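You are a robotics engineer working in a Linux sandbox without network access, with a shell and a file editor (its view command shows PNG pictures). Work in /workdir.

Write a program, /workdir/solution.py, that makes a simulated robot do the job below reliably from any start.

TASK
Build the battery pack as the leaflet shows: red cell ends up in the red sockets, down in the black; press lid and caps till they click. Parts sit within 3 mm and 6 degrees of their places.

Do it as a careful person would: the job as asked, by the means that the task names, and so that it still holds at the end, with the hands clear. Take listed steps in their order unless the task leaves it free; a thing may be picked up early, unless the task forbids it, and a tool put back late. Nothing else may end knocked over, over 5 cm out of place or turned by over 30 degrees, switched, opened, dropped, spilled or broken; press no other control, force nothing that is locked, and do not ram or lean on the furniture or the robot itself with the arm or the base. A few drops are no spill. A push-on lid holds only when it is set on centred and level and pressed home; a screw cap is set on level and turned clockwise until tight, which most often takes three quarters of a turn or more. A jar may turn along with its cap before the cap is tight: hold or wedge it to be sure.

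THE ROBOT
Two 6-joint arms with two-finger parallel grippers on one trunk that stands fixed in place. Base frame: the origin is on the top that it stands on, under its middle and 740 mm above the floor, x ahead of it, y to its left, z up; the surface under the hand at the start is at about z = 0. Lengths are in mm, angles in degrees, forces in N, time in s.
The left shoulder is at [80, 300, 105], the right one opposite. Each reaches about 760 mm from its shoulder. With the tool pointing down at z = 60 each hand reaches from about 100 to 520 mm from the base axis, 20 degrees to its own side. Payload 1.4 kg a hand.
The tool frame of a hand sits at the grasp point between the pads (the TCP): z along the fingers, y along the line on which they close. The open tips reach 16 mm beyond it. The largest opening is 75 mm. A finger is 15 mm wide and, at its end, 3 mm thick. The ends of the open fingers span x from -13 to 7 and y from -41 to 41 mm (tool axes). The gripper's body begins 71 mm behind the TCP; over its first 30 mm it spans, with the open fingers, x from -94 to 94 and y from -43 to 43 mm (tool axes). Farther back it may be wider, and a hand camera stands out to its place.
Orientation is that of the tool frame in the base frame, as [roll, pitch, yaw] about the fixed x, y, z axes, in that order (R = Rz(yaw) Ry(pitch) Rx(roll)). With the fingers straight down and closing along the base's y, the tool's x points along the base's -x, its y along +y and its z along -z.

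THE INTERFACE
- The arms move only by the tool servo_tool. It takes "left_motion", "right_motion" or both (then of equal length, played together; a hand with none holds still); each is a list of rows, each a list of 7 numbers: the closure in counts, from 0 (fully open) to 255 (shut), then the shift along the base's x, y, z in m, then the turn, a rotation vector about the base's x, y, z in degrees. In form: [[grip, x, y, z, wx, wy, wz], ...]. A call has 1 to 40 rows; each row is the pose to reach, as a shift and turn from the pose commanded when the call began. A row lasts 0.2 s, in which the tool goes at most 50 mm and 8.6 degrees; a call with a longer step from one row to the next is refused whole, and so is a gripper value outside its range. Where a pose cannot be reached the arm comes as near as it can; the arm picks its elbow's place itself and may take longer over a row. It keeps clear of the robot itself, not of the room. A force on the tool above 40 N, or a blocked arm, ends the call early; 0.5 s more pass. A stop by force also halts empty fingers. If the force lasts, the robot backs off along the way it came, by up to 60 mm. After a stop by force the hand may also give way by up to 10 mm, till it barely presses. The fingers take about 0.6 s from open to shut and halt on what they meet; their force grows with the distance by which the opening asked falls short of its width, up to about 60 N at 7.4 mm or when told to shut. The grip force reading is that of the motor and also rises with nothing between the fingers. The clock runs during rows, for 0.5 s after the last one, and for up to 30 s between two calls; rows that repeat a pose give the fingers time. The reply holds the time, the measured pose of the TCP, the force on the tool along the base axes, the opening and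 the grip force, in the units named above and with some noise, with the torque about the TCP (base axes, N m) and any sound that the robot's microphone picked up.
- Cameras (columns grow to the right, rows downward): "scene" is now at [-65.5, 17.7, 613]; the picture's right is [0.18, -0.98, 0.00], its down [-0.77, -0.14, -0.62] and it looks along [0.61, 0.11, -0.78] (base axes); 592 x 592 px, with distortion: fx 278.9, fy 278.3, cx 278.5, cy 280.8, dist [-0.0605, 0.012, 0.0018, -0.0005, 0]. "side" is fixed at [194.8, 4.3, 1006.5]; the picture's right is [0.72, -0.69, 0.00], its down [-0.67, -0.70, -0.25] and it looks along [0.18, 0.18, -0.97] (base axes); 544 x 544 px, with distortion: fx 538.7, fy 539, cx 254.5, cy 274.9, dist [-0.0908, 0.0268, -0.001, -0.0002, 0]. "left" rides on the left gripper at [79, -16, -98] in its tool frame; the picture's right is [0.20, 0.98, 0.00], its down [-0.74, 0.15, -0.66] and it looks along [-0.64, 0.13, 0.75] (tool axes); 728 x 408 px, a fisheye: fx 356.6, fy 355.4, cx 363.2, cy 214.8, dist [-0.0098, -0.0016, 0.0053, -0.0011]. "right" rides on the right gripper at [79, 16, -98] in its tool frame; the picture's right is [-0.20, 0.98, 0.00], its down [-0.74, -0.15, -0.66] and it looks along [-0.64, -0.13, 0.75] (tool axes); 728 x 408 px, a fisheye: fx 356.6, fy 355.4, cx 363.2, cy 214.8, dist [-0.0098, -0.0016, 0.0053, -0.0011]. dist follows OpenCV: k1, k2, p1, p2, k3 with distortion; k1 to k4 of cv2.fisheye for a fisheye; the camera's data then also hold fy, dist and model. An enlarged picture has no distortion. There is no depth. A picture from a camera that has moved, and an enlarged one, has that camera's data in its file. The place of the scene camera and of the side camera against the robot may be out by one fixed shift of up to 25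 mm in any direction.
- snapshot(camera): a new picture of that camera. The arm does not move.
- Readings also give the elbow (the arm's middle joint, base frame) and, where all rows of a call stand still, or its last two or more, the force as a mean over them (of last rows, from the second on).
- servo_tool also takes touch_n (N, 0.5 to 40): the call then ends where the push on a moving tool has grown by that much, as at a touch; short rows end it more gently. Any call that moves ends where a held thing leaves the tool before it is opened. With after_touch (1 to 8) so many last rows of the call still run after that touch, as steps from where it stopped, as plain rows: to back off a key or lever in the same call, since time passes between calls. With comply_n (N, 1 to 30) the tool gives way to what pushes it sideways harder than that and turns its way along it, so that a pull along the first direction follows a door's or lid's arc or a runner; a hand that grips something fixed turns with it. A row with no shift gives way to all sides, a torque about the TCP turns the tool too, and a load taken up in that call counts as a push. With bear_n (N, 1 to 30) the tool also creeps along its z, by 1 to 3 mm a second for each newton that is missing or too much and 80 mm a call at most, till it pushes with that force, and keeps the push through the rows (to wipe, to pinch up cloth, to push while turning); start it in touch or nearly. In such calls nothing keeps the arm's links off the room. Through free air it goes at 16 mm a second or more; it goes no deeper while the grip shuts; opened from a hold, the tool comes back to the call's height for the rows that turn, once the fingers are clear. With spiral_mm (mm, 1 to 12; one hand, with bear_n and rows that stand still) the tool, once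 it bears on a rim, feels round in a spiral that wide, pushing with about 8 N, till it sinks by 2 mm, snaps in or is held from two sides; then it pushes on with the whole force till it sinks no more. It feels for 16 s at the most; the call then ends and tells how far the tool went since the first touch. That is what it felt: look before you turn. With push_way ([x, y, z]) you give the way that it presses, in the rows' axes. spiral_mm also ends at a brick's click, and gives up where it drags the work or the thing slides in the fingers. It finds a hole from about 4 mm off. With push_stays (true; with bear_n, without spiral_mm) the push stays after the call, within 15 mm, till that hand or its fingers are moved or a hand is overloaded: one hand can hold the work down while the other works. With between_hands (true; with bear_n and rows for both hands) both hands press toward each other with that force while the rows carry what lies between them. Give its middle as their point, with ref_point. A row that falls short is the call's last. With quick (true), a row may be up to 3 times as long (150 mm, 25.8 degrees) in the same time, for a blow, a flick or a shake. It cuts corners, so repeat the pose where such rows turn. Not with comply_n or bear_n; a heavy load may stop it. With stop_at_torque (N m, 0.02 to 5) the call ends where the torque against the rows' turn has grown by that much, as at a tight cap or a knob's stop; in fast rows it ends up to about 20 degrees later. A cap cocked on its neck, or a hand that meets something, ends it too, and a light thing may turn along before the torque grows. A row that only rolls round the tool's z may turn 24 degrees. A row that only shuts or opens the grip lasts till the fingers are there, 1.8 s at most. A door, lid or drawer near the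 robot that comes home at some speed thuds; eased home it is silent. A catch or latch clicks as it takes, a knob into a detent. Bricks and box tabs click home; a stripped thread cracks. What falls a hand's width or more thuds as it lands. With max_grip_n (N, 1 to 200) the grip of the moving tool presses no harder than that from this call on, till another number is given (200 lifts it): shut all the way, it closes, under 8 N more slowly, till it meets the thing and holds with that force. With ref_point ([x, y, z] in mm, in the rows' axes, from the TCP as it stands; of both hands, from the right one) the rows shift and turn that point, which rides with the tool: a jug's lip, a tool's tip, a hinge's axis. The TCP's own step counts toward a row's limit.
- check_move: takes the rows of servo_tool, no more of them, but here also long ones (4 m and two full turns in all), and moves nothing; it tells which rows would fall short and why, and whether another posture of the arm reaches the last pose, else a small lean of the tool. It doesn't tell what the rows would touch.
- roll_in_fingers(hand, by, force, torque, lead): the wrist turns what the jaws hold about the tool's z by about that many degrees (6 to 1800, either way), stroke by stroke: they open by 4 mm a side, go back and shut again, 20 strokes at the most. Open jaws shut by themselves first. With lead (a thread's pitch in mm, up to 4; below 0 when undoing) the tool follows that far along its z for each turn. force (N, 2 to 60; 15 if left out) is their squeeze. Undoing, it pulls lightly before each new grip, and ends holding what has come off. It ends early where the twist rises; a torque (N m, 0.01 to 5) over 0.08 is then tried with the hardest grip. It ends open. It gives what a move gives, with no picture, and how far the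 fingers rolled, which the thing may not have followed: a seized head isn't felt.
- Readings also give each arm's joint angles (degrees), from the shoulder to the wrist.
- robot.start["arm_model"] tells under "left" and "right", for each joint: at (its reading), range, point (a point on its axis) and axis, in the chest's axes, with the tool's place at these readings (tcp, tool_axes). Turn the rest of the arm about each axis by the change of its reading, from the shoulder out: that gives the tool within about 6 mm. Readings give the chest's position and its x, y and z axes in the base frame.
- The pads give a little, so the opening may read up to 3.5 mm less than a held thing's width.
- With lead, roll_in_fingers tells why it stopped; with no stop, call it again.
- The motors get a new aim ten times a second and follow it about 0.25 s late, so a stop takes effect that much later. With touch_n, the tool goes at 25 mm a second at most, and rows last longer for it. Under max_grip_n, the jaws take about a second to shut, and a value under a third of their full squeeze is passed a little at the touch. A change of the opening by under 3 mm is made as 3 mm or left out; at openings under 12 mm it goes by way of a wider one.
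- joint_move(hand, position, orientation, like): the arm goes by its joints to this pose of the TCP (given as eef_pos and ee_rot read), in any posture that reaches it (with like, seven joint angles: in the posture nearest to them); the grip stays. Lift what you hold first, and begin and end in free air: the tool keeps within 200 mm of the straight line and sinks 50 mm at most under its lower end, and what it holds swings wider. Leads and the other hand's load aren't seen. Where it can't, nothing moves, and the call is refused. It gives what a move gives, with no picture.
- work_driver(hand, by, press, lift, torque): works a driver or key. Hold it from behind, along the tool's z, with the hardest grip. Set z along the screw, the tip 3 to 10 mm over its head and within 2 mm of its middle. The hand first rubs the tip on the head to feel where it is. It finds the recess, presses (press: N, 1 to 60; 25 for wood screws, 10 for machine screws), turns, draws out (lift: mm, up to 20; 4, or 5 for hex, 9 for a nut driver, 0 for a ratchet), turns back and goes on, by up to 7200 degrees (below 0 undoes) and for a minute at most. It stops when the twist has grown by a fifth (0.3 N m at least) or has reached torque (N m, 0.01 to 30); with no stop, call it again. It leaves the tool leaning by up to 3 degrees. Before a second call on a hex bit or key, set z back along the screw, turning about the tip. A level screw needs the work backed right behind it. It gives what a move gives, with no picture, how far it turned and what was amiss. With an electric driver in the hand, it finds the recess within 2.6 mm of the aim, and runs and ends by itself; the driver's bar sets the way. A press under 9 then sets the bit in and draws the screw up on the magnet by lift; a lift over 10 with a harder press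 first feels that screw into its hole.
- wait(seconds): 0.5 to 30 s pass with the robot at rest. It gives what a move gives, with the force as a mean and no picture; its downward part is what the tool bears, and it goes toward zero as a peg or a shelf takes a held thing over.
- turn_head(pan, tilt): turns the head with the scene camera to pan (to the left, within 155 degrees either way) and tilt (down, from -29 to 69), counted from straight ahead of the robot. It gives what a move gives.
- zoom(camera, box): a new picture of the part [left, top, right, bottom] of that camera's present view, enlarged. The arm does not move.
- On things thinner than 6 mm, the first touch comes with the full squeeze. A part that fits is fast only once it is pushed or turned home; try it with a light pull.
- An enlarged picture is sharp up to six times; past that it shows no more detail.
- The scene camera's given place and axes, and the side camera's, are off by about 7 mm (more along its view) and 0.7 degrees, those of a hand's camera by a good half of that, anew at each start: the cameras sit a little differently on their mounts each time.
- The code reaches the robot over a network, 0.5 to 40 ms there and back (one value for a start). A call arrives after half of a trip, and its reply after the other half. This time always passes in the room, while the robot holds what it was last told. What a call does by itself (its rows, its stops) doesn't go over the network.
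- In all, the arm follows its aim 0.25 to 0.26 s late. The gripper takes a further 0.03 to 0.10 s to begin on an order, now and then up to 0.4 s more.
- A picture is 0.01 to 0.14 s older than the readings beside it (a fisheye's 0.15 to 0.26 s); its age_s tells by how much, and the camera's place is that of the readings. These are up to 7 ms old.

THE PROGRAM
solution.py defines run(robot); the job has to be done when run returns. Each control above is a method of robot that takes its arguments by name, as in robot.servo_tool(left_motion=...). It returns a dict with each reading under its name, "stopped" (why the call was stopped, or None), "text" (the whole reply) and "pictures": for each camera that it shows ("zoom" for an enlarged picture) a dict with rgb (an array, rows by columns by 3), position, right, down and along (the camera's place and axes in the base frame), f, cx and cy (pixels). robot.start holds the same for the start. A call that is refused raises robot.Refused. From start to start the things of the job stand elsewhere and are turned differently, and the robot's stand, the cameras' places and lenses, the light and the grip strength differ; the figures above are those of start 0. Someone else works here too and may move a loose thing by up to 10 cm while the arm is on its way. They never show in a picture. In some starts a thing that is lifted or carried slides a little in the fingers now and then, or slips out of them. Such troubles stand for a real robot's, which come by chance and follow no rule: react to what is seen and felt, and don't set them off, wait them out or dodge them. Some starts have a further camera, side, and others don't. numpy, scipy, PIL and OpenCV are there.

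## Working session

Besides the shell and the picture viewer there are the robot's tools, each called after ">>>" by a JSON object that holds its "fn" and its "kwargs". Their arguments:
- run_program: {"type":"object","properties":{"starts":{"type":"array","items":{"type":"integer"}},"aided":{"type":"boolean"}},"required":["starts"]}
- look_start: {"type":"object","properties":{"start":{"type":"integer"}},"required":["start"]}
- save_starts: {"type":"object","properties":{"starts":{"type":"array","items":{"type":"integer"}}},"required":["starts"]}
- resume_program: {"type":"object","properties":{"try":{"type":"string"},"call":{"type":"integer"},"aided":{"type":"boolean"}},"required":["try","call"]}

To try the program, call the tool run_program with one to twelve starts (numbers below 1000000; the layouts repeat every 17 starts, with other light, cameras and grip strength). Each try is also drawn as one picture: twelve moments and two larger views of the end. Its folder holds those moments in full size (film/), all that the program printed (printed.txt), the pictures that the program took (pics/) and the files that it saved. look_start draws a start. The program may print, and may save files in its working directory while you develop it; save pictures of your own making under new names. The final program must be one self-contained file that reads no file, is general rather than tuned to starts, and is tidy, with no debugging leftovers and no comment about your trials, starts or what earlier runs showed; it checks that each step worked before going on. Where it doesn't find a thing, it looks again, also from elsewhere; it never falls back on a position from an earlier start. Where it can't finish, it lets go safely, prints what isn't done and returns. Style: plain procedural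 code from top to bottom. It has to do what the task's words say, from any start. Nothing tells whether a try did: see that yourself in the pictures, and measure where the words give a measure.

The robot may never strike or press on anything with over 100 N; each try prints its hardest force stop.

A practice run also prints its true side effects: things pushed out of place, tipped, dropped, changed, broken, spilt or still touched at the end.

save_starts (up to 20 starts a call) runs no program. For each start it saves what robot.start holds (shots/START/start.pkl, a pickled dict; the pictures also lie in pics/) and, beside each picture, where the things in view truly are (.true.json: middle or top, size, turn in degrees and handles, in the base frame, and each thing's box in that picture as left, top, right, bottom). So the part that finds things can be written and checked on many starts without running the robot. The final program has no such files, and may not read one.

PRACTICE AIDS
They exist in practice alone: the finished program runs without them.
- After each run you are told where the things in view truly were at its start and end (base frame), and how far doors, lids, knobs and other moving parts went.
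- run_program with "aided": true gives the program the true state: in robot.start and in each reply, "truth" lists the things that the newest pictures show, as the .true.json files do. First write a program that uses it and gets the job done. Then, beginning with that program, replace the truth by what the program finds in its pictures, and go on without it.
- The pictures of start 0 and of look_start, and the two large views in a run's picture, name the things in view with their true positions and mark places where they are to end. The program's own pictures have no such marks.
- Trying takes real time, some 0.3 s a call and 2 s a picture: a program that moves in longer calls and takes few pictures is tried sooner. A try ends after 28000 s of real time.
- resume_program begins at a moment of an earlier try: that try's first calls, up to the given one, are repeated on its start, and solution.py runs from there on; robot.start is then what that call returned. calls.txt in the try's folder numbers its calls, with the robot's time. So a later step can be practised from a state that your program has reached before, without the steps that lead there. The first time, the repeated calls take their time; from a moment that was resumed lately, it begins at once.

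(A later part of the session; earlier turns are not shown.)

View /tmp/a.png

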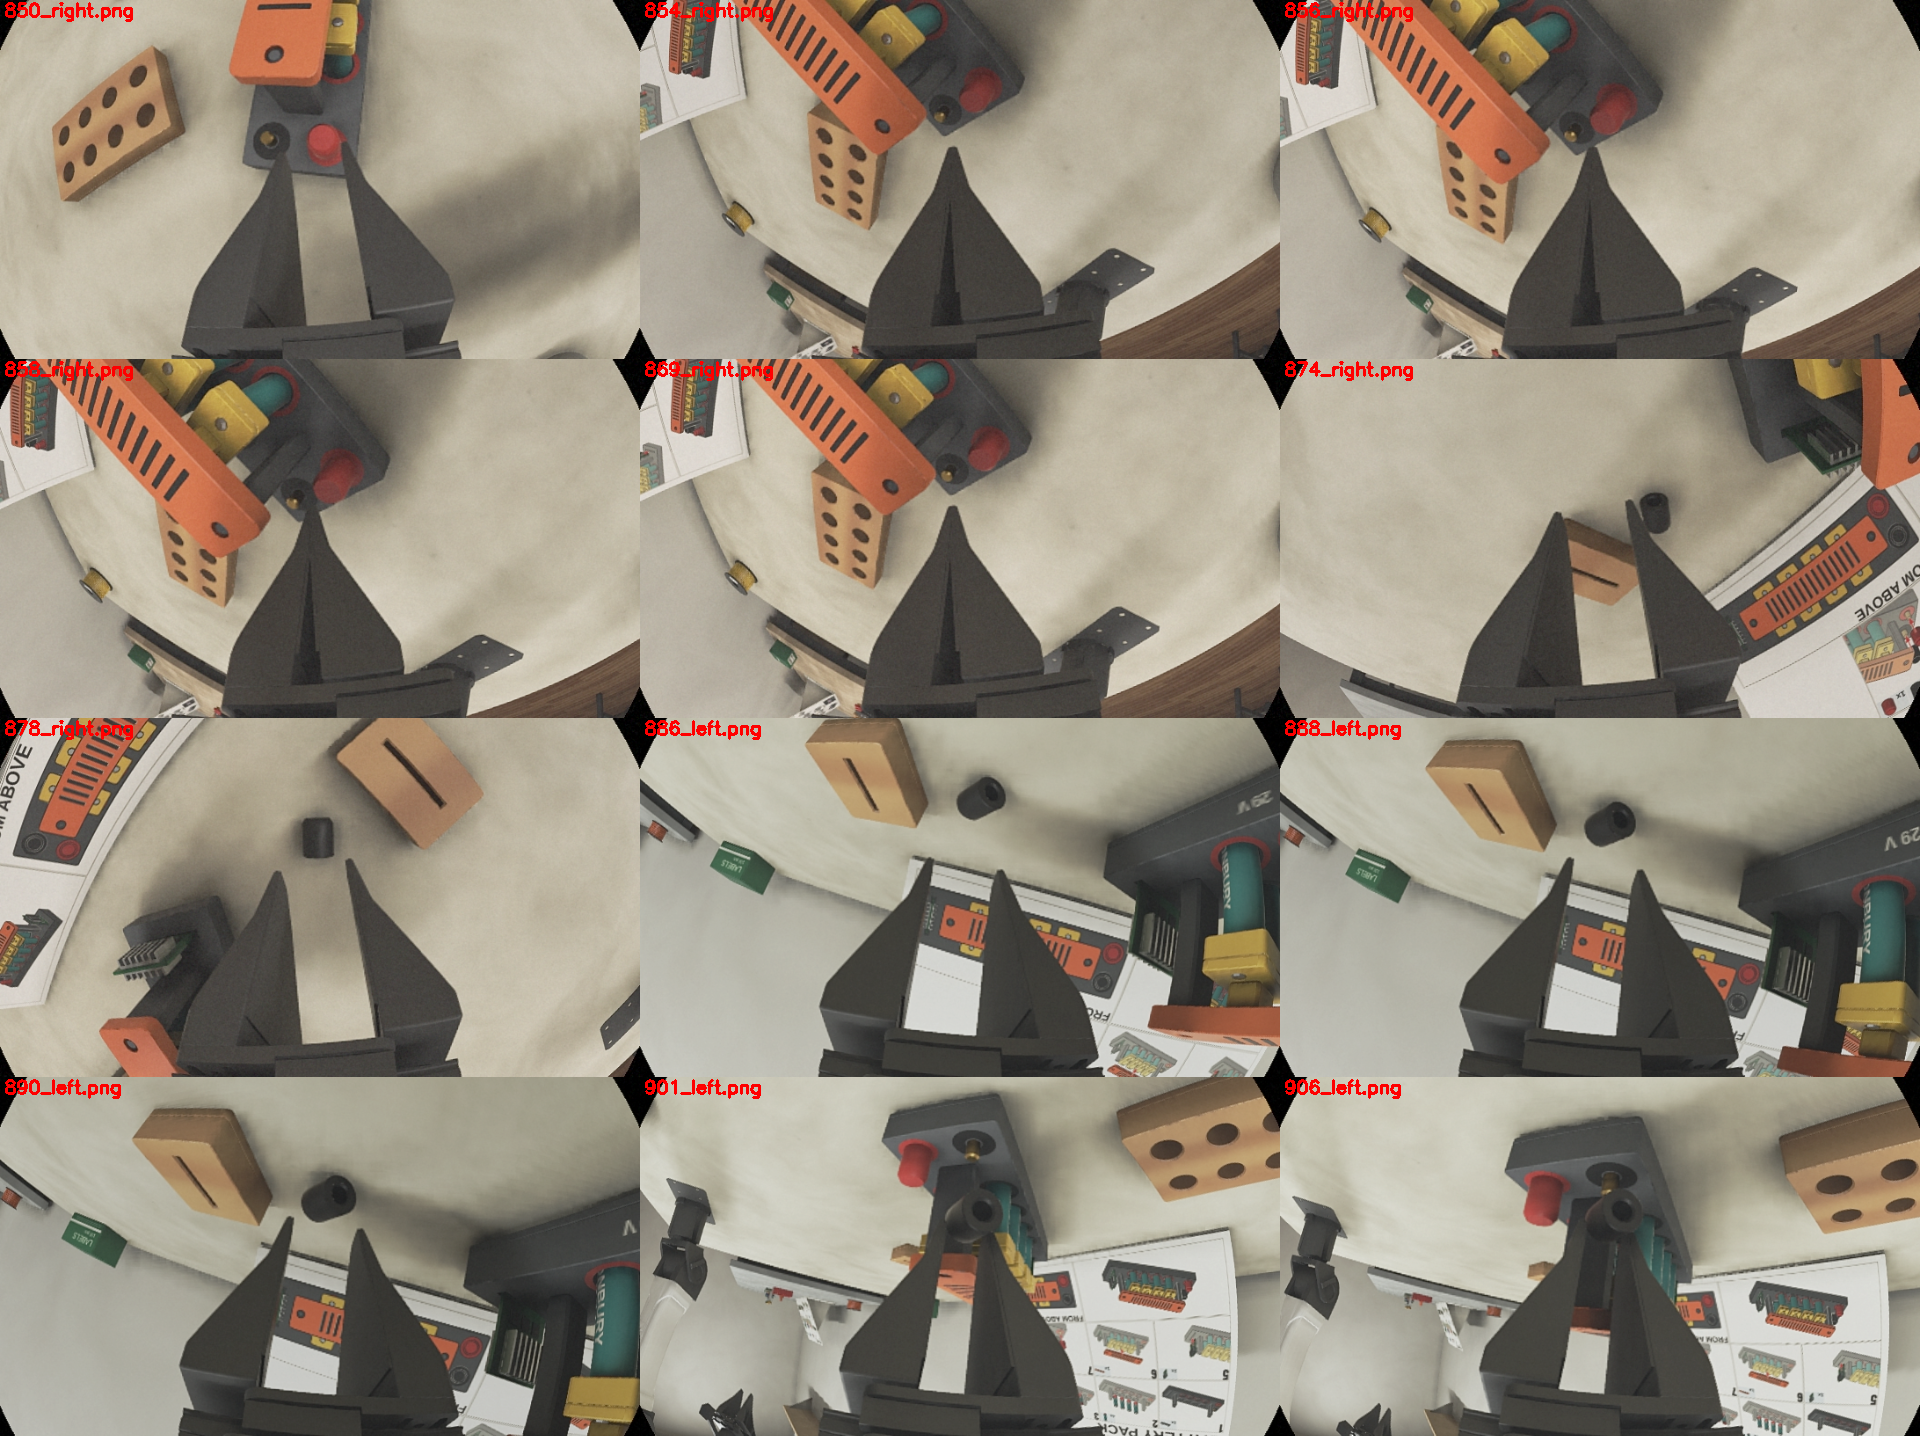

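```bash
cd /workdir/dev; cat p6_find.py
```

```text
# ---------------------------------------------------------------- finding things anywhere in a picture

KIT = dict(leaflet=1, holder=1, rack=1, lid=1, stand=1, cell=8, bridge=4, board=1, red_cap=1, black_cap=1)
MAIN_PAINT = dict(leaflet="white", holder="grey", rack="wood", lid="orange", stand="wood", cell="teal",
                  bridge="yellow", board="green", red_cap="red", black_cap="black")
GRID = dict(leaflet=25, holder=10, rack=8, lid=7, stand=6, cell=3.5, bridge=4.5, board=5, red_cap=3.5, black_cap=3.5)
UP, OVER, SIDE, END = np.eye(4), turn(EX, 180), turn(EY, 90), turn(EX, 90)
LYING = dict(leaflet=[(UP, 360)], holder=[(UP, 360)], rack=[(UP, 180)], stand=[(UP, 180)], board=[(SIDE, 360), (OVER, 180)],
             lid=[(UP, 180), (OVER, 180), (END, 360)], cell=[(UP, 0), (OVER, 0), (SIDE, 360)],
             bridge=[(UP, 180), (OVER, 180), (SIDE, 360), (END, 360)],
             red_cap=[(SIDE, 360), (UP, 0), (OVER, 0)], black_cap=[(SIDE, 360), (UP, 0), (OVER, 0)])
FIXTURES = ("leaflet", "holder", "rack", "stand")
WALL_BEHIND, STAND_FLOOR = 225.0, 6.0
BARE = np.zeros((130, 200), bool)
GHOSTS = []


def with_riders(kind, T):
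    """A lost thing at a pose, and all that was seated on it."""
    return [(SHAPES[kind], T)] + [(SHAPES[thing["kind"]], T @ thing["T"]) for thing in ASIDE if thing["on"] == kind]


def skin_of(kind):
    """Points spread evenly over a thing, with their normals and paints."""
    form = SHAPES[kind]
    found, up = [], shift(0, 0, 1e5)
    size = np.ptp(form["points"], axis=0)
    spacing = np.sqrt(2 * size @ np.roll(size, 1) / 500)
    for way in np.vstack([np.eye(3), -np.eye(3)]):
        u, v = np.roll(way, 1), np.roll(way, 2)
        a, b = np.mgrid[-form["radius"]:form["radius"]:spacing, -form["radius"]:form["radius"]:spacing].reshape(2, -1, 1)
        eye = apply(up, form["middle"] + 2e4 * way)
        d = unit(a * u + b * v - 2e4 * way)
        depth, paint, body, normal = cast(with_riders(kind, up), eye, d)
        found.append(np.c_[apply(inv(up), eye + d * depth[:, None]), normal, paint][(body >= 0) & (normal @ way > 0.7)])
    found = np.random.default_rng(0).permutation(np.vstack(found))
    return dict(points=found[:, :3], normals=found[:, 3:6], paints=found[:, 6].astype(int), area=spacing ** 2)


SKINS = {kind: skin_of(kind) for kind in SHAPES}


def resting(kind, R):
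    """The pose in which a thing, turned so, rests on the bench with its middle over the origin."""
    if kind in ("leaflet", "holder"):
        return R
    middle = apply(R, SHAPES[kind]["middle"])
    return shift(-middle[0], -middle[1], -apply(R, SHAPES[kind]["points"])[:, 2].min()) @ R


def lacking(kind):
    return KIT[kind] - sum(thing["kind"] == kind for thing in THINGS + ASIDE)


def bench_cells(points):
    return tuple(np.clip((points[..., :2] + [250, 1000]) // 10, 0, np.array(BARE.shape) - 1).astype(int).T)


def within_work(points):
    """Within reach of an arm, and not behind the wall."""
    ok = np.hypot(points[..., 0] - 60, np.abs(points[..., 1]) - 300) < 880
    if named("leaflet"):
        ok &= apply(inv(place_of(named("leaflet"))), points)[..., 0] > -WALL_BEHIND
    return ok


def bench_room(points):
    """How far points lie inside the edge of the bench, as far as it has been seen."""
    cells = np.argwhere(BARE) * 10.0 + [-245, -995]
    if len(cells) < 500:
        return np.full(len(points), 1e3)
    sides = ConvexHull(cells).equations
    return -(points[:, :2] @ sides[:, :2].T + sides[:, 2]).max(1)


def votes_of(pic):
    """For a thinned picture: how far each pixel speaks for each paint (-1 to 1; 0 where it is hidden or explained)."""
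    C, scene, step = eye_of(pic), whole_scene(), pic["step"]
    colours = pic["colours"][::step, ::step]
    h, w = colours.shape[:2]
    px = np.mgrid[:h, :w][::-1].reshape(2, -1).T * step
    d = rays(pic, px) @ C[:3, :3].T
    ground = on_level(pic, C, px, 0)
    useful = in_picture(pic, px, 2) & (within_work(ground) | within_work(on_level(pic, C, px, min(260, C[2, 3] / 2))))
    body = np.full(h * w, len(scene))
    body[useful] = cast(scene, C[:3, 3], d[useful])[2]
    body = body.reshape(h, w)
    z = np.linalg.norm((colours[:, :, None] - COLOURS[:, :3]) / COLOURS[:, 3:], axis=-1)
    plain = z[..., [PAINT[p] for p in ("table", "grey", "black", "red", "teal", "yellow", "orange", "green", "wood")]]
    votes = np.clip(np.minimum(np.minimum(4 - z, z[..., :1] - z), plain.min(-1, keepdims=True) + 2 - z), -1, 1)
    votes = np.maximum(votes, np.where(z[..., :1] > 5, -0.4, -1))
    known = cv2.dilate((body >= len(THINGS)).astype(np.uint8), np.ones((5, 5), np.uint8)) > 0
    for number, thing in enumerate(THINGS):
        if np.any(body == number):
            own = np.unique(SKINS[thing["kind"]]["paints"])
            own = own[own != PAINT["any"]]
            near = cv2.dilate((body == number).astype(np.uint8), np.ones((5, 5), np.uint8)) > 0
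            known |= near & ((votes[..., own].max(-1) > -0.3) | (thing["kind"] == "leaflet"))
    votes[known] = 0
    votes[..., PAINT["any"]] = 0
    bare = ((body < 0) & (z[..., 0] < 2.5)).astype(np.uint8)
    return dict(votes=votes, known=known, ground=ground, px=px, bare=cv2.erode(bare, np.ones((3, 3), np.uint8)) > 0)


def note_bare(votes):
    """Adds to the map of the bare bench what a picture shows of it."""
    _, labels, sizes, _ = cv2.connectedComponentsWithStats(cv2.dilate(votes["bare"].astype(np.uint8), np.ones((3, 3), np.uint8)))
    large = np.isin(labels, 1 + np.flatnonzero(sizes[1:, 4] > 0.15 * sizes[1:, 4].max(initial=0)))
    ground = votes["ground"][(large & votes["bare"]).ravel()]
    BARE[bench_cells(ground[within_work(ground)])] = True


def rate(pic, votes, kind, T, most=150):
    """For many poses: the area that speaks for the thing, that as a share of the area in view, and the share in view."""
    skin, C = SKINS[kind], eye_of(pic)
    k = np.flatnonzero(skin["paints"] != PAINT["any"])
    area, k = skin["area"] * max(len(k) / most, 1), k[:most]
    M = (inv(C) @ T).astype(np.float32)
    P = skin["points"][k].astype(np.float32) @ M[:, :3, :3].transpose(0, 2, 1) + M[:, None, :3, 3]
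    weight = np.maximum(-np.einsum("tij,nj,ti->tn", M[:, :3, :3], skin["normals"][k], unit(M[:, :3, 3]), optimize=True), 0)
    h, w = votes["known"].shape
    u, v = np.moveaxis(np.clip(np.rint(project(pic, P) / pic["step"]), 0, [w - 1, h - 1]).astype(int), -1, 0)
    total, shown = np.sum(weight * votes["votes"][v, u, skin["paints"][k]], 1), np.sum(weight * ~votes["known"][v, u], 1)
    return total * area, total / np.maximum(shown, 1e-6), shown / np.maximum(weight.sum(1), 1e-6)


def flats(x, y, yaw):
    T = np.tile(np.eye(4), (len(x), 1, 1))
    T[:, :3, :3], T[:, 0, 3], T[:, 1, 3] = spin(2, yaw), x, y
    return T


def seeds_of(pic, votes, kind, height):
    """Places on a grid near which the picture shows the main paint of a thing, and nothing known."""
    shown = (votes["votes"][..., PAINT[MAIN_PAINT[kind]]] > 0.5).astype(np.uint8)
    shown = cv2.morphologyEx(shown, cv2.MORPH_OPEN, np.ones((2, 2), np.uint8))
    points = on_level(pic, eye_of(pic), votes["px"][shown.ravel() > 0], height) if shown.any() else np.zeros((0, 3))
    points = points[within_work(points) & (np.linalg.norm(points - eye_of(pic)[:3, 3], axis=1) < 4 * pic["f"])]
    points = points[(bench_room(points) > -10) | (kind == "leaflet")]
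    return np.unique(np.rint(points[:, :2] / GRID[kind]), axis=0) * GRID[kind]


def best_turns(pic, votes, kind, rest, period, seeds):
    """Tries a resting thing at many places, turned every way, and gives the poses that go best with the colours."""
    rng, found = np.random.default_rng(0), []
    pitch = np.clip(np.degrees(1.5 * GRID[kind] / SHAPES[kind]["radius"]), 8, 20)
    seeds, yaws = seeds[rng.permutation(len(seeds))[:900]], np.arange(0, max(period, 1), pitch)
    tried = np.c_[np.repeat(seeds, len(yaws), 0), np.tile(yaws, len(seeds))]
    score = np.concatenate([rate(pic, votes, kind, flats(*part.T) @ rest, 70)[0]
                            for part in np.array_split(tried, len(tried) // 4000 + 1)]) if len(seeds) else np.zeros(1)
    while score.max() > 0 and len(found) < 2 + 2 * KIT[kind]:
        best = tried[score.argmax()]
        score[(np.linalg.norm(tried[:, :2] - best[:2], axis=1) < 3 * GRID[kind]) & (np.abs(wrap(tried[:, 2] - best[2])) < 60)] = 0
        for spread in (0.8, 0.4, 0.2):
            near = best + spread * rng.normal(size=(40, 3)) * [GRID[kind], GRID[kind], pitch * (period > 0)]
            best = near[np.argsort(-rate(pic, votes, kind, flats(*near.T) @ rest, 400)[0])[:4]].mean(0)
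        found.append(flat(*best) @ rest)
    return found


def guesses(pic, votes, kind):
    """The poses, at rest on the bench, on the holder or the rack, or in a hole of either, that the colours speak for."""
    found, form, small = [], SHAPES[kind], kind not in FIXTURES
    blocks = packed(whole_scene()[:len(THINGS)] + [(STANDS, UP)])
    for floor in (0.0, DECK - 1.5) if small else (0.0,):
        for number, (R, period) in enumerate(LYING[kind][2:] if floor and kind == "cell" else LYING[kind]):
            rest = resting(kind, R)
            rest = shift(*-apply(rest, form["middle"])[:2], floor) @ rest
            seeds = seeds_of(pic, votes, kind, DECK if kind == "holder" else apply(rest, form["middle"])[2])
            if kind == "holder" and ASIDE:
                uppermost = max(ASIDE, key=lambda thing: thing["T"][2, 3])
                seeds = np.vstack([seeds, seeds_of(pic, votes, uppermost["kind"], uppermost["T"][2, 3] + 6)])
            if floor and len(seeds):
                seeds = seeds[distances(at_height(seeds, 19)[:, None], 0.0, blocks) < -2]
            for T in best_turns(pic, votes, kind, rest, period, seeds):
                inside = distances(at_height(apply(T, [form["middle"]])[:, :2], floor + 6)[None], 0.0, blocks)[0] < -2
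                found += [] if inside else [(T, 1.0 if number == 0 and not floor else 0.7)]
    if kind == "cell" and named("rack"):
        found += [(place_of(named("rack")) @ shift(x, y, 37.5) @ R, 1.5) for x, y in RACK_HOLES for R in (UP, OVER)]
    if kind == "board" and named("stand"):
        found.append((place_of(named("stand")) @ shift(0, 0, STAND_FLOOR), 1.5))
    if kind != "black_cap" and named("holder"):
        found += [(place_of(named("holder")) @ seat["T"], 1.5) for seat in open_seats() if seat["kind"] == kind]
    return found


def rest_spread(kind, T):
    """How well the pose of a thing is known from its resting alone. Hard by another thing it may lean on that."""
    low = apply(T, SKINS[kind]["points"])
    leans = kind not in FIXTURES and any(
        other["on"] is None and other["kind"] not in ("leaflet", "rack")
        and np.min(np.linalg.norm(low[:, None, :2] - apply(other["T"], SKINS[other["kind"]]["points"][:250])[:, :2], axis=-1)) < 3
        for other in THINGS if np.linalg.norm(other["T"][:2, 3] - T[:2, 3]) < 200)
    height, tilt = (2.5, 5.0) if leans else (0.3, 1.0) if kind in ("board", "leaflet") or low[:, 2].min() > 3 else (0.2, 0.25)
    return variances(300, 300, height, tilt, tilt, 100)


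def fit_guess(pic, kind, T):
    """Fits a thing that is only supposed to be at T. Gives its pose and how much of its outline was found."""
    scene, parts, form, C = whole_scene(), with_riders(kind, T), SHAPES[kind], eye_of(pic)
    F = shift(*apply(T, form["middle"]))
    cov = np.minimum(rest_spread(kind, T), variances([0.6 * GRID[kind]] * 3, [np.degrees(0.8 * GRID[kind] / form["radius"])] * 3))
    H = inv(lever(F)) @ eye_slopes(pic)
    cov += H @ BELIEF["cov"] @ H.T * np.outer(*[[0, 0, 1, 1, 1, 0]] * 2)
    seen = fit(pic, C, scene + parts, [len(scene) + i for i in range(len(parts))], F, cov)
    return (T, 0.0) if seen is None or seen["count"] < 10 else (seen["move"] @ T, seen["share"])


def outline_needed(kind, T, usual):
    """The share of its outline that a find has to show: more where one has proved false, and for the black cap,
    for which any dark spot may pass."""
    if NOW["wary"] and any(k == kind and np.linalg.norm(p - T[:3, 3]) < 25 for k, p in GHOSTS):
        return 0.8
    return 0.5 if kind in FIXTURES else 0.7 if NOW["wary"] and kind == "black_cap" else usual


def find_in(pic, kinds, in_view=0.6, outline=0.7):
    """Adds the lacking things of these kinds that a picture shows: such a share of each in view, and of its outline found."""
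    votes = None
    for kind in kinds:
        if lacking(kind) <= 0:
            continue
        votes = votes or votes_of(pic)
        options = guesses(pic, votes, kind)
        while options and lacking(kind) > 0:
            votes = votes or votes_of(pic)
            poses = np.array([T for T, _ in options])
            area, share, shown = rate(pic, votes, kind, poses, 400)
            area *= np.array([weight for _, weight in options]) * (share > 0.2) * (shown > in_view)
            if area.max() <= 0:
                break
            middles = poses[:, :3, :3] @ SHAPES[kind]["middle"] + poses[:, :3, 3]
            sights = unit(middles - eye_of(pic)[:3, 3])
            apart = np.linalg.norm(np.cross(sights, middles[area.argmax()] - eye_of(pic)[:3, 3]), axis=1)
            rivals = [i for i in np.argsort(-area)[:12] if apart[i] < 2.5 * GRID[kind] and area[i] > 0.5 * area.max()][:4]
            fitted = [fit_guess(pic, kind, poses[i]) for i in rivals]
            colour = rate(pic, votes, kind, np.array([T for T, _ in fitted]), 400)[1]
            merit = [edges + c + 0.5 * area[i] / area.max() for (_, edges), c, i in zip(fitted, colour, rivals)]
            best = int(np.argmax(merit))
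            T, edges = fitted[best]
            trace("guess", kind, T[:3, 3], "area", area[rivals], "edges", np.array([e for _, e in fitted]), "colour", colour, "shown", shown[rivals])
            if edges > outline_needed(kind, T, outline) and colour[best] > 0.15:
                adopt(pic, kind, T, poses[rivals[best]])
                votes = None
            options = [option for i, option in enumerate(options) if i not in rivals and area[i] > 0]


def adopt(pic, kind, T, rest):
    """Takes a thing that was fitted at T, resting as in the pose rest, into what is believed."""
    cov = rest_spread(kind, rest)
    thing = add_thing(kind, T, variances([4] * 3, [6] * 3))
    if kind == "holder":
        THINGS.extend(ASIDE)
        ASIDE.clear()
        SKINS[kind] = skin_of(kind)
    seen = examine(pic, thing)
    if seen is None or seen["share"] < 0.4:
        return forget(thing)
    enlist(thing["name"], variances([300] * 3, [100] * 3))
    correct(seen["H"], seen["info"], seen["pull"])
    up = thing["T"][:3, :3] @ rest[2, :3]
    off = np.r_[0, 0, rest[2, 3] - thing["T"][2, 3], np.degrees(np.cross(up, EZ))]
    info = inv(cov) * np.diag([0, 0, 1, 1, 1, 0])
    correct(np.eye(len(BELIEF["cov"]))[BELIEF["rows"][thing["name"]]], info, info @ off)
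    thing["sure"] = kind == "leaflet" or (seen["share"] > 0.7 and seen["count"] > 25)
    for other in [t for t in THINGS if t["on"] is None and t["kind"] not in FIXTURES and kind in ("holder", "rack")]:
        if distances(at_height([other["T"][:2, 3]], 10)[None], 0.0, packed([(SHAPES[kind], thing["T"])]))[0] < 8:
            forget(other)
    for seat in open_seats() if named("holder") else ():
        if seat["kind"] == kind and misfit(thing, place_of(named("holder")) @ seat["T"]) < 1:
            hand_over(thing, "holder")
            thing["seat"] = seat["name"]
    trace("adopt", thing["name"], place_of(thing)[:3, 3], round(seen["share"], 2), round(seen["count"]), thing["seat"])


def misfit(thing, T):
    """How far a thing is from a pose, as a share of what still counts as being there."""
    P, middle, kind = place_of(thing), SHAPES[thing["kind"]]["middle"], thing["kind"]
    distance = np.linalg.norm(apply(P, middle) - apply(T, middle))
    degrees = max(angle(P[:3, 2], T[:3, 2]), (kind not in ROUND) * (90 - abs(90 - angle(P[:3, 0], T[:3, 0]))))
    return max(distance / 5, degrees / 25) if kind in CAPS else max(distance / 3.5, degrees / 7)
```

```bash
cd /workdir/dev; cat p3_fit.py p4_belief.py
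```

```text
# ---------------------------------------------------------------- fitting shapes to pictures
# A scene is a list of (shape, pose in the world). Colours are brightness and two tints, as logarithms
# and relative to the bench top.

COLOURS = np.array([
    [-0.03, 0.0, 0.0, 0.22, 0.035, 0.06],
    [-0.88, -0.06, -0.20, 0.30, 0.045, 0.08],
    [-1.35, -0.06, -0.20, 0.30, 0.06, 0.09],
    [-0.75, 0.84, 0.30, 0.32, 0.19, 0.13],
    [-0.83, -0.55, -0.37, 0.32, 0.20, 0.11],
    [-0.37, 0.16, 0.71, 0.32, 0.07, 0.20],
    [-0.40, 0.59, 0.45, 0.30, 0.13, 0.14],
    [-0.85, -0.60, -0.08, 0.35, 0.20, 0.09],
    [-0.35, -0.03, -0.14, 0.50, 0.04, 0.07],
    [-0.40, 0.09, 0.38, 0.50, 0.09, 0.18],
    [-0.32, 0.26, 0.28, 0.32, 0.08, 0.09],
    [-1.20, -0.05, -0.18, 0.35, 0.06, 0.10],
    [0.14, -0.03, -0.115, 0.24, 0.03, 0.055],
    [-0.80, 0.0, -0.05, 0.28, 0.30, 0.30],
    [-0.60, 0.0, 0.0, 0.80, 0.30, 0.40]])
TINTS = np.array([[1 / 3, 1, 0.5], [1 / 3, -1, 0.5], [1 / 3, 0, -1]], np.float32)


def tints(rgb):
    return np.log(np.asarray(rgb, np.float32) + 6) @ TINTS


def likeness(colours, paint):
    """How well colours go with the given paints, from 0 to 1."""
    c = COLOURS[paint]
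    return np.exp(-0.25 * np.sum(((colours - c[..., :3]) / c[..., 3:]) ** 2, -1))


def sample(image, pixels):
    p = pixels.reshape(pixels.shape[0], -1, 2).astype(np.float32)
    out = cv2.remap(image, p[..., 0], p[..., 1], cv2.INTER_LINEAR, borderMode=cv2.BORDER_REPLICATE)
    return out.reshape(pixels.shape[:-1] + image.shape[2:])


def in_picture(pic, pixels, border=4):
    h, w = pic["rgb"].shape[:2]
    ok = np.all((pixels > border) & (pixels < [w - 1 - border, h - 1 - border]), -1)
    if pic.get("model") == "fisheye":
        ok &= np.hypot(pixels[..., 0] - w / 2, pixels[..., 1] - h / 2) < 0.5 * w - border
    return ok


def cast(scene, origin, directions):
    """For each ray: distance, paint and number of the body that it meets (the bench top is -1), and the face's normal."""
    down = directions[:, 2] < -1e-3
    depth = np.where(down, -origin[2] / np.where(down, directions[:, 2], -1), 1e5)
    paint = np.where(down, PAINT["table"], PAINT["any"])
    body = np.full(len(depth), -1)
    normal = np.tile(EZ, (len(depth), 1))
    for number, (form, T) in enumerate(scene):
        o, all_d = (origin - T[:3, 3]) @ T[:3, :3], directions @ T[:3, :3]
        c = form["middle"] - o
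        near = np.flatnonzero(c @ c - np.maximum(all_d @ c, 0) ** 2 < form["radius"] ** 2)
        if not len(near):
            continue
        d = all_d[near]
        for s in form["solids"]:
            c = s["middle"] - o
            k = np.flatnonzero(c @ c - np.maximum(d @ c, 0) ** 2 < s["radius"] ** 2)
            if not len(k):
                continue
            slope = d[k] @ s["faces"][:, :3].T
            t = -(s["faces"][:, :3] @ o + s["faces"][:, 3]) / np.where(np.abs(slope) < 1e-9, 1e-9, slope)
            enter = np.where(slope < 0, t, -np.inf)
            face = enter.argmax(1)
            first, k = enter.max(1), near[k]
            hit = (first <= np.where(slope >= 0, t, np.inf).min(1)) & (first > 0) & (first < depth[k])
            k = k[hit]
            depth[k], paint[k], body[k] = first[hit], s["paint"], number
            normal[k] = s["faces"][face[hit], :3] @ T[:3, :3].T
    return depth, paint, body, normal


def develop(pic, white):
    """Adds to a picture its colours relative to that of the bench top."""
    pic["fine"] = cv2.GaussianBlur(pic["rgb"].astype(np.float32), (0, 0), 0.7)
    pic["white"], pic["colours"] = white, tints(pic["fine"]) - white.astype(np.float32)
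    return pic


def visible_edges(pic, C, scene, movers, most=500):
    """Points on the movers' edges that the camera should see, with the paint on either side."""
    eye, view, found = C[:3, 3], inv(C), []
    for number in movers:
        form, T = scene[number]
        e = form["edges"]
        to_eye = apply(inv(T), eye) - e[:, :3]
        a, b = np.sum(e[:, 6:9] * to_eye, 1) > 0, np.sum(e[:, 9:12] * to_eye, 1) > 0
        e = e[(a != b) | (a & b & (np.sum(e[:, 6:9] * e[:, 9:12], 1) < 0.6))]
        found.append(np.c_[apply(T, e[:, :3]), e[:, 3:6] @ T[:3, :3].T, np.full(len(e), number)])
    e = np.vstack(found)
    P = apply(view, e[:, :3])
    px = project(pic, P)
    along = (project(pic, apply(view, e[:, :3] + 0.1 * e[:, 3:6])) - px) * 10
    scale = pic["f"] / np.linalg.norm(P, axis=1)
    keep = np.flatnonzero(in_picture(pic, px) & (P[:, 2] > 5) & (np.linalg.norm(along, axis=1) > 0.25 * scale))
    keep = keep[np.unique(np.floor(px[keep] / 3) @ [1, 4096], return_index=True)[1]]
    keep = keep[np.random.default_rng(0).permutation(len(keep))[:2 * most]]
    if not len(keep):
        return None
    e, px, n = e[keep], px[keep], unit(along[keep]) @ [[0, 1], [-1, 0]]
    d = rays(pic, np.vstack([px - 1.5 * n, px + 1.5 * n, px])) @ C[:3, :3].T
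    depth, paint, body, normal = (v.reshape((3, -1) + v.shape[1:]) for v in cast(scene, eye, d))
    distance = np.linalg.norm(e[:, :3] - eye, axis=1)
    flip = depth[0] > depth[1]
    own = body[:2] == e[:, 6]
    hidden = np.any(~np.isin(body[:2], movers) & (depth[:2] < distance - 6), 0)
    shade = (paint[0] == paint[1]) & (np.sum(normal[0] * normal[1], 1) < 0.6)
    ok = (depth[2] > distance - 0.8) & own.any(0) & ~hidden & ((paint[0] != paint[1]) | shade)
    flip = np.where(own[0] == own[1], flip, own[1])
    edges = dict(P=e[:, :3], px=px, n=np.where(flip[:, None], -n, n), inside=np.where(flip, paint[1], paint[0]),
                 outside=np.where(flip, paint[0], paint[1]), body=e[:, 6].astype(int))
    ok = np.flatnonzero(ok)[:most]
    return {k: v[ok] for k, v in edges.items()} if len(ok) >= 8 else None


def pixel_slopes(pic, C, F, P):
    """How pixels move with a small twist, about frame F, of what they show."""
    local, M = apply(inv(F), P), inv(C) @ F
    px = project(pic, apply(M, local))
    return np.stack([(project(pic, apply(M @ twist(v), local)) - px) / 0.02 for v in 0.02 * np.eye(6)], -1)


def contrast(edges):
    """Weights for the colour step at each edge, and its expected size."""
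    a, b = COLOURS[edges["inside"]], COLOURS[edges["outside"]]
    step = a[:, :3] - b[:, :3]
    weight = step / [0.25, 0.12, 0.14] ** np.array(2.0)
    size = np.sqrt(np.sum(weight * step, 1))
    return weight / np.maximum(size, 1e-6)[:, None], size


def rough_search(pic, edges, J, cov, rounds=4, draws=300):
    """The likeliest twist within a broad prior, by drawing many and narrowing down."""
    rng = np.random.default_rng(1)
    weight, size = contrast(edges)
    k = np.flatnonzero((size > 1.2) & (edges["inside"] != PAINT["any"]) & (edges["outside"] != PAINT["any"]))[:160]
    if len(k) < 6:
        return np.zeros(6), 0.0
    px, n, J, weight, size = edges["px"][k], edges["n"][k], J[k], weight[k], size[k]
    values, vectors = np.linalg.eigh(cov)
    root = vectors * np.sqrt(np.maximum(values, 0))
    mean, spread, best, top = np.zeros(6), np.eye(6), np.zeros(6), 0.0
    for _ in range(rounds):
        u = rng.multivariate_normal(mean, spread, draws)
        u[0] = best
        moved = np.einsum("nij,dj->dni", J, u @ root.T)
        width = np.clip(0.3 * np.median(np.sqrt(np.sum(moved.var(0), -1))), 2.0, 5.0)
        inner, outer = sample(pic["colours"], px + moved - width * n), sample(pic["colours"], px + moved + width * n)
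        fits = np.clip(np.sum((inner - outer) * weight, -1) / (0.6 * size), -0.3, 1)
        fits *= (0.25 + 0.75 * likeness(inner, edges["inside"][k])) * (0.6 + 0.4 * likeness(outer, edges["outside"][k]))
        score = (fits * in_picture(pic, px + moved)).mean(1) - 0.002 * np.sum(u * u, 1)
        order = np.argsort(-score)[:max(12, draws // 20)]
        best, top = u[order[0]], score[order[0]]
        mean = 0.5 * (best + u[order].mean(0))
        spread = 0.8 * (u[order] - mean).T @ (u[order] - mean) / len(order) + 0.1 * spread
    return root @ best, top


def find_edges(pic, edges, px, reach):
    """For each edge point: how far along its normal the picture shows that edge, and how clearly."""
    steps = np.arange(-reach - 2.5, reach + 2.51, 0.5)
    line = px[:, None] + edges["n"][:, None] * steps[:, None]
    side = edges["n"][:, None] @ [[0, 1], [-1, 0]]
    rgb = (sample(pic["fine"], line - side) + sample(pic["fine"], line) + sample(pic["fine"], line + side)) / 3
    colours = tints(rgb) - pic["white"]
    weight, size = contrast(edges)
    step = colours[:, :-10] - colours[:, 10:]
    step = 0.3 * step + 0.7 * (colours[:, 3:-7] - colours[:, 7:-3]) * 1.5
    unknown = (size < 0.7) | (edges["inside"] == PAINT["any"]) | (edges["outside"] == PAINT["any"])
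    strength = np.where(unknown[:, None], np.linalg.norm(step / [0.25, 0.12, 0.14], axis=-1),
                        np.sum(step * weight[:, None], -1))
    clear = np.clip(strength / np.where(unknown, 1.5, np.clip(0.6 * size, 0.8, 4.0))[:, None], 0, None)
    fits = ((0.2 + 0.8 * likeness(colours[:, :-10], edges["inside"][:, None]) ** 0.5)
            * (0.6 + 0.4 * likeness(colours[:, 10:], edges["outside"][:, None]) ** 0.5))
    rows = np.arange(len(px))
    at = np.argmax(np.sqrt(clear) * fits * np.exp(-0.3 * (steps[5:-5] / reach) ** 2), 1)
    slope = np.einsum("nsk,nk->ns", rgb[:, 3:-5] - rgb[:, 5:-3], unit(rgb[rows, at + 2] - rgb[rows, at + 8]))
    slope = np.c_[slope[:, 0], slope, slope[:, -1]]
    near = np.abs(np.arange(slope.shape[1]) - (at + 2)[:, None]) <= 2
    near[:, [0, -1]] = False
    peak = np.argmax(np.where(near, slope, -1e9), 1)
    a, b, c = slope[rows, peak - 1], slope[rows, peak], slope[rows, peak + 1]
    offset = steps[0] + 0.5 * (peak + 3 + np.clip(0.5 * (c - a) / np.maximum(2 * b - a - c, 1e-3), -1, 1))
    trust = np.clip((clear[rows, at] - 0.2) / 0.5, 0, 1) * np.clip(fits[rows, at] / 0.6, 0, 1)
    trust *= (b >= np.maximum(a, c)) * in_picture(pic, px)
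    return offset, trust, unknown


def fit(pic, C, scene, movers, F, cov, search=True):
    """Moves the movers as one until the edges of the first lie on the picture's. The twist is about frame F and has
    the prior covariance cov. Gives the twist, its information matrix and the share of edges that were found."""
    scene, start, v = list(scene), [scene[i][1] for i in movers], np.zeros(6)
    stiffness, sight = np.linalg.inv(cov + 1e-8 * np.eye(6)), unit(F[:3, 3] - C[:3, 3])
    for stage, reaches in enumerate(((), (5, 3.5), (2.5, 2))):
        if stage == 0 and not search:
            continue
        now = shift(*-sight * (sight @ F[:3, :3] @ v[:3])) @ F @ twist(v)  # what hides what is judged at the believed depth
        for i, T in zip(movers, start):
            scene[i] = (scene[i][0], now @ inv(F) @ T)
        edges = visible_edges(pic, C, scene, movers[:1] if stage else movers)
        if edges is None:
            return None
        J = pixel_slopes(pic, C, now, edges["P"])
        if stage == 0:
            v = rough_search(pic, edges, J, cov)[0]
            continue
        local, A = apply(inv(now), edges["P"]), np.einsum("ni,nij->nj", edges["n"], J)
        for reach in reaches:
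            offset, trust, unknown = find_edges(pic, edges, project(pic, apply(inv(C) @ F @ twist(v), local)), reach)
            dv = np.zeros(6)
            for tolerance in np.array([0.8, 0.5, 0.35, 0.3]) * reach:
                w = trust * np.where(unknown, 0.4, 1.0) / (1 + ((offset - A @ dv) / tolerance) ** 2) ** 2
                w *= 4.0 * min(1.0, 40 / max(w.sum(), 1))
                info = A.T @ (A * w[:, None])
                dv = np.linalg.solve(info + stiffness, A.T @ (w * offset) - stiffness @ v)
            v = v + dv
    left = offset - A @ dv
    found = trust * (np.abs(left) < 1.2)
    count = np.where(unknown, 0.15, 1.0)
    return dict(twist=v, info=info, pull=A.T @ (w * left), share=found @ count / count.sum(), count=count.sum(),
                edges=edges, left=left, found=found, move=F @ twist(v) @ inv(F))



# ---------------------------------------------------------------- what is believed, and how well
# One Kalman filter holds the errors of both arms, of the cameras and of the things' poses. An arm's errors are
# a twist of its foot, and for each joint an offset, a sag under load and a backlash, and a rest that drifts.

NOW = {}
THINGS, ASIDE = [], []
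ERROR = {}
ARMS = {}
BELIEF = dict(cov=np.zeros((0, 0)), rows={})
DRIFT = np.array([0.7, 0.7, 0.7, 0.13, 0.13, 0.13])
ARM_SPREAD = np.r_[3, 3, 3, 0.5, 0.5, 0.5, [2.5] * 6, 0, 0.15, 0.25, 0.6, 0.6, 0, 0.15, 0.03, 0.03, 0.05, 0.08, 0.08, DRIFT]


def variances(*spread):
    return np.diag(np.square(np.hstack(spread), dtype=float))


def enlist(name, cov):
    """Forgets how well the named errors were known, and starts them anew."""
    if name not in BELIEF["rows"]:
        n = len(BELIEF["cov"])
        BELIEF["rows"][name], BELIEF["cov"] = slice(n, n + len(cov)), np.pad(BELIEF["cov"], (0, len(cov)))
    k, P = BELIEF["rows"][name], BELIEF["cov"]
    P[k], P[:, k] = 0, 0
    P[k, k] = cov


def loosen(thing, cov):
    k = BELIEF["rows"][thing["name"]]
    BELIEF["cov"][k, k] += cov


def begin(start):
    NOW.update(start, fitting=None, setbacks=0, wary=True)
    ERROR["scene"] = np.zeros(9)
    enlist("scene", variances([10] * 3, 5, 5, 8, [0.6] * 3))
    for hand in HANDS:
        tool = pose_of(hand, start)
        ERROR[hand], ERROR[hand + " camera"] = np.zeros(30), np.zeros(6)
        enlist(hand, variances(ARM_SPREAD))
        enlist(hand + " camera", variances([3.2] * 3, [0.35] * 3))
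        ARMS[hand] = dict(read=tool, aim=tool, lash=np.zeros(6), grip=0.0, mount=inv(tool) @ camera_pose(start["pictures"][hand]))


def note_pose(hand, read):
    """Takes a new reading of the tool's pose. The farther the arm went, the less is known of its drift."""
    distance, degrees = gap(ARMS[hand]["read"], read)
    keep = np.exp(-distance / 300 - degrees / 60)
    k, P = np.arange(BELIEF["rows"][hand].stop - 6, BELIEF["rows"][hand].stop), BELIEF["cov"]
    P[k] *= keep
    P[:, k] *= keep
    P[k, k] += (1 - keep ** 2) * DRIFT ** 2
    ERROR[hand][24:] *= keep
    ARMS[hand]["read"] = read


def lever(F):
    """Turns a small twist about frame F into the same twist about the base frame."""
    R = F[:3, :3]
    return np.block([[R, np.radians(np.cross(F[:3, 3], R.T).T)], [np.zeros((3, 3)), R]])


def joint_axes(hand, q):
    """Twist of each joint about the base frame, and the torque of the arm's weight on it."""
    F = links(hand, q)
    P, wrist = F[:, :3, 3], apply(F[3], -TCP_AT)
    axes = np.array([EZ, F[0, :3, 1], F[0, :3, 1], F[0, :3, 1], F[2, :3, 0], F[3, :3, 2]])
    points = np.array([FOOT[hand], P[0], P[1], P[2], wrist, wrist])
    weights = np.array([(P[0] + P[1]) / 2, (P[1] + P[2]) / 2, P[2], apply(F[3], [-44, 0, -130])])
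    carried = np.array([0.012, 0.010, 0.004, 0.009]) * (np.arange(4) >= np.array([0, 0, 1, 3, 3, 3])[:, None])
    moment = carried @ weights - carried.sum(1)[:, None] * points
    return np.vstack([np.radians(np.cross(points, axes)).T, axes.T]), np.sum(np.cross(moment, -EZ) * axes, 1)


def true_links(hand, read=None):
    """Where the links truly are when the tool's pose reads so."""
    e, read = ERROR[hand], ARMS[hand]["read"] if read is None else read
    q = backward(hand, read)[0]
    F = links(hand, q + e[6:12] + e[12:18] * joint_axes(hand, q)[1] + e[18:24] * ARMS[hand]["lash"])
    F[3] = F[3] @ twist(e[24:])
    return shift(*FOOT[hand]) @ twist(e[:6]) @ shift(*-FOOT[hand]) @ F


def tool_of(hand):
    return true_links(hand)[3]


def reading_for(hand, T):
    """What the tool's pose has to read for the tool to be truly at T."""
    read = T @ inv(tool_of(hand)) @ ARMS[hand]["read"]
    for _ in range(4):
        read = T @ inv(true_links(hand, read)[3]) @ read
    return read


def frame_of(carrier):
    if carrier is None:
        return np.eye(4)
    return tool_of(carrier) if carrier in HANDS else place_of(named(carrier))


def place_of(thing):
    return frame_of(thing["on"]) @ thing["T"]


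def named(name):
    return next((thing for thing in THINGS if thing["name"] == name), None)


def eye_of(pic):
    if pic["camera"] in HANDS:
        hand = pic["camera"]
        return tool_of(hand) @ ARMS[hand]["mount"] @ twist(ERROR[hand + " camera"])
    return shift(*ERROR["scene"][:3]) @ camera_pose(pic) @ twist(ERROR["scene"][3:])


def slopes(name):
    """How the pose of a tool or a thing changes, as a twist about the base frame, with all the errors."""
    H = np.zeros((6, len(BELIEF["cov"])))
    if name in HANDS:
        J, torque = joint_axes(name, backward(name, ARMS[name]["read"])[0])
        H[:, BELIEF["rows"][name]] = np.hstack([lever(shift(*FOOT[name])), J, J * torque, J * ARMS[name]["lash"],
                                                lever(tool_of(name))])
    elif name is not None:
        thing = named(name)
        H = slopes(thing["on"])
        H[:, BELIEF["rows"][name]] = lever(frame_of(thing["on"]) @ shift(*thing["T"][:3, 3]))
        if thing["kind"] in ROUND and thing["on"] not in HANDS and abs(thing["T"][2, 2]) > 0.8:
            H[:, BELIEF["rows"][name].stop - 1] = 0  # the spin of an upright round thing means nothing
    return H


def eye_slopes(pic):
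    camera = pic["camera"]
    H = slopes(camera if camera in HANDS else None)
    if camera in HANDS:
        H[:, BELIEF["rows"][camera + " camera"]] = lever(eye_of(pic))
    else:
        H[:, BELIEF["rows"]["scene"]] = np.hstack([np.eye(6, 3), lever(eye_of(pic))])
    return H


def nudged(T, e):
    return pose(twist(e)[:3, :3] @ T[:3, :3], T[:3, 3] + e[:3])


def correct(H, info, pull):
    """Takes in a measurement of H times the errors, given by its information matrix and vector."""
    P = BELIEF["cov"]
    gain = P @ H.T @ np.linalg.inv(np.eye(len(H)) + info @ H @ P @ H.T)
    step = gain @ pull
    P = P - gain @ info @ H @ P
    BELIEF["cov"] = (P + P.T) / 2
    for name in ERROR:
        ERROR[name] += step[BELIEF["rows"][name]]
    for thing in THINGS:
        e, axis = step[BELIEF["rows"][thing["name"]]], thing["T"][:3, 2] * (thing["kind"] in ROUND)
        thing["T"] = nudged(thing["T"], np.r_[e[:3], e[3:] - axis * (axis @ e[3:])])


def hand_over(thing, carrier):
    """From now on the thing rides on a hand, on another thing or (None) on the bench."""
    T, before = place_of(thing), slopes(thing["name"])
    thing["on"], thing["T"] = carrier, inv(frame_of(carrier)) @ T
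    A = np.eye(len(BELIEF["cov"]))
    A[BELIEF["rows"][thing["name"]]] = inv(lever(frame_of(carrier) @ shift(*thing["T"][:3, 3]))) @ (before - slopes(carrier))
    BELIEF["cov"] = A @ BELIEF["cov"] @ A.T


def add_thing(kind, T, cov):
    names = [kind] + ["%s %d" % (kind, n) for n in range(2, 40)]
    name = next(name for name in names if all(t["name"] != name for t in THINGS + ASIDE))
    thing = dict(name=name, kind=kind, T=T, on=None, seat=None, sure=True, clicked=False, sense=0.0, failures=0, missed=0)
    THINGS.append(thing)
    enlist(thing["name"], cov)
    return thing
```

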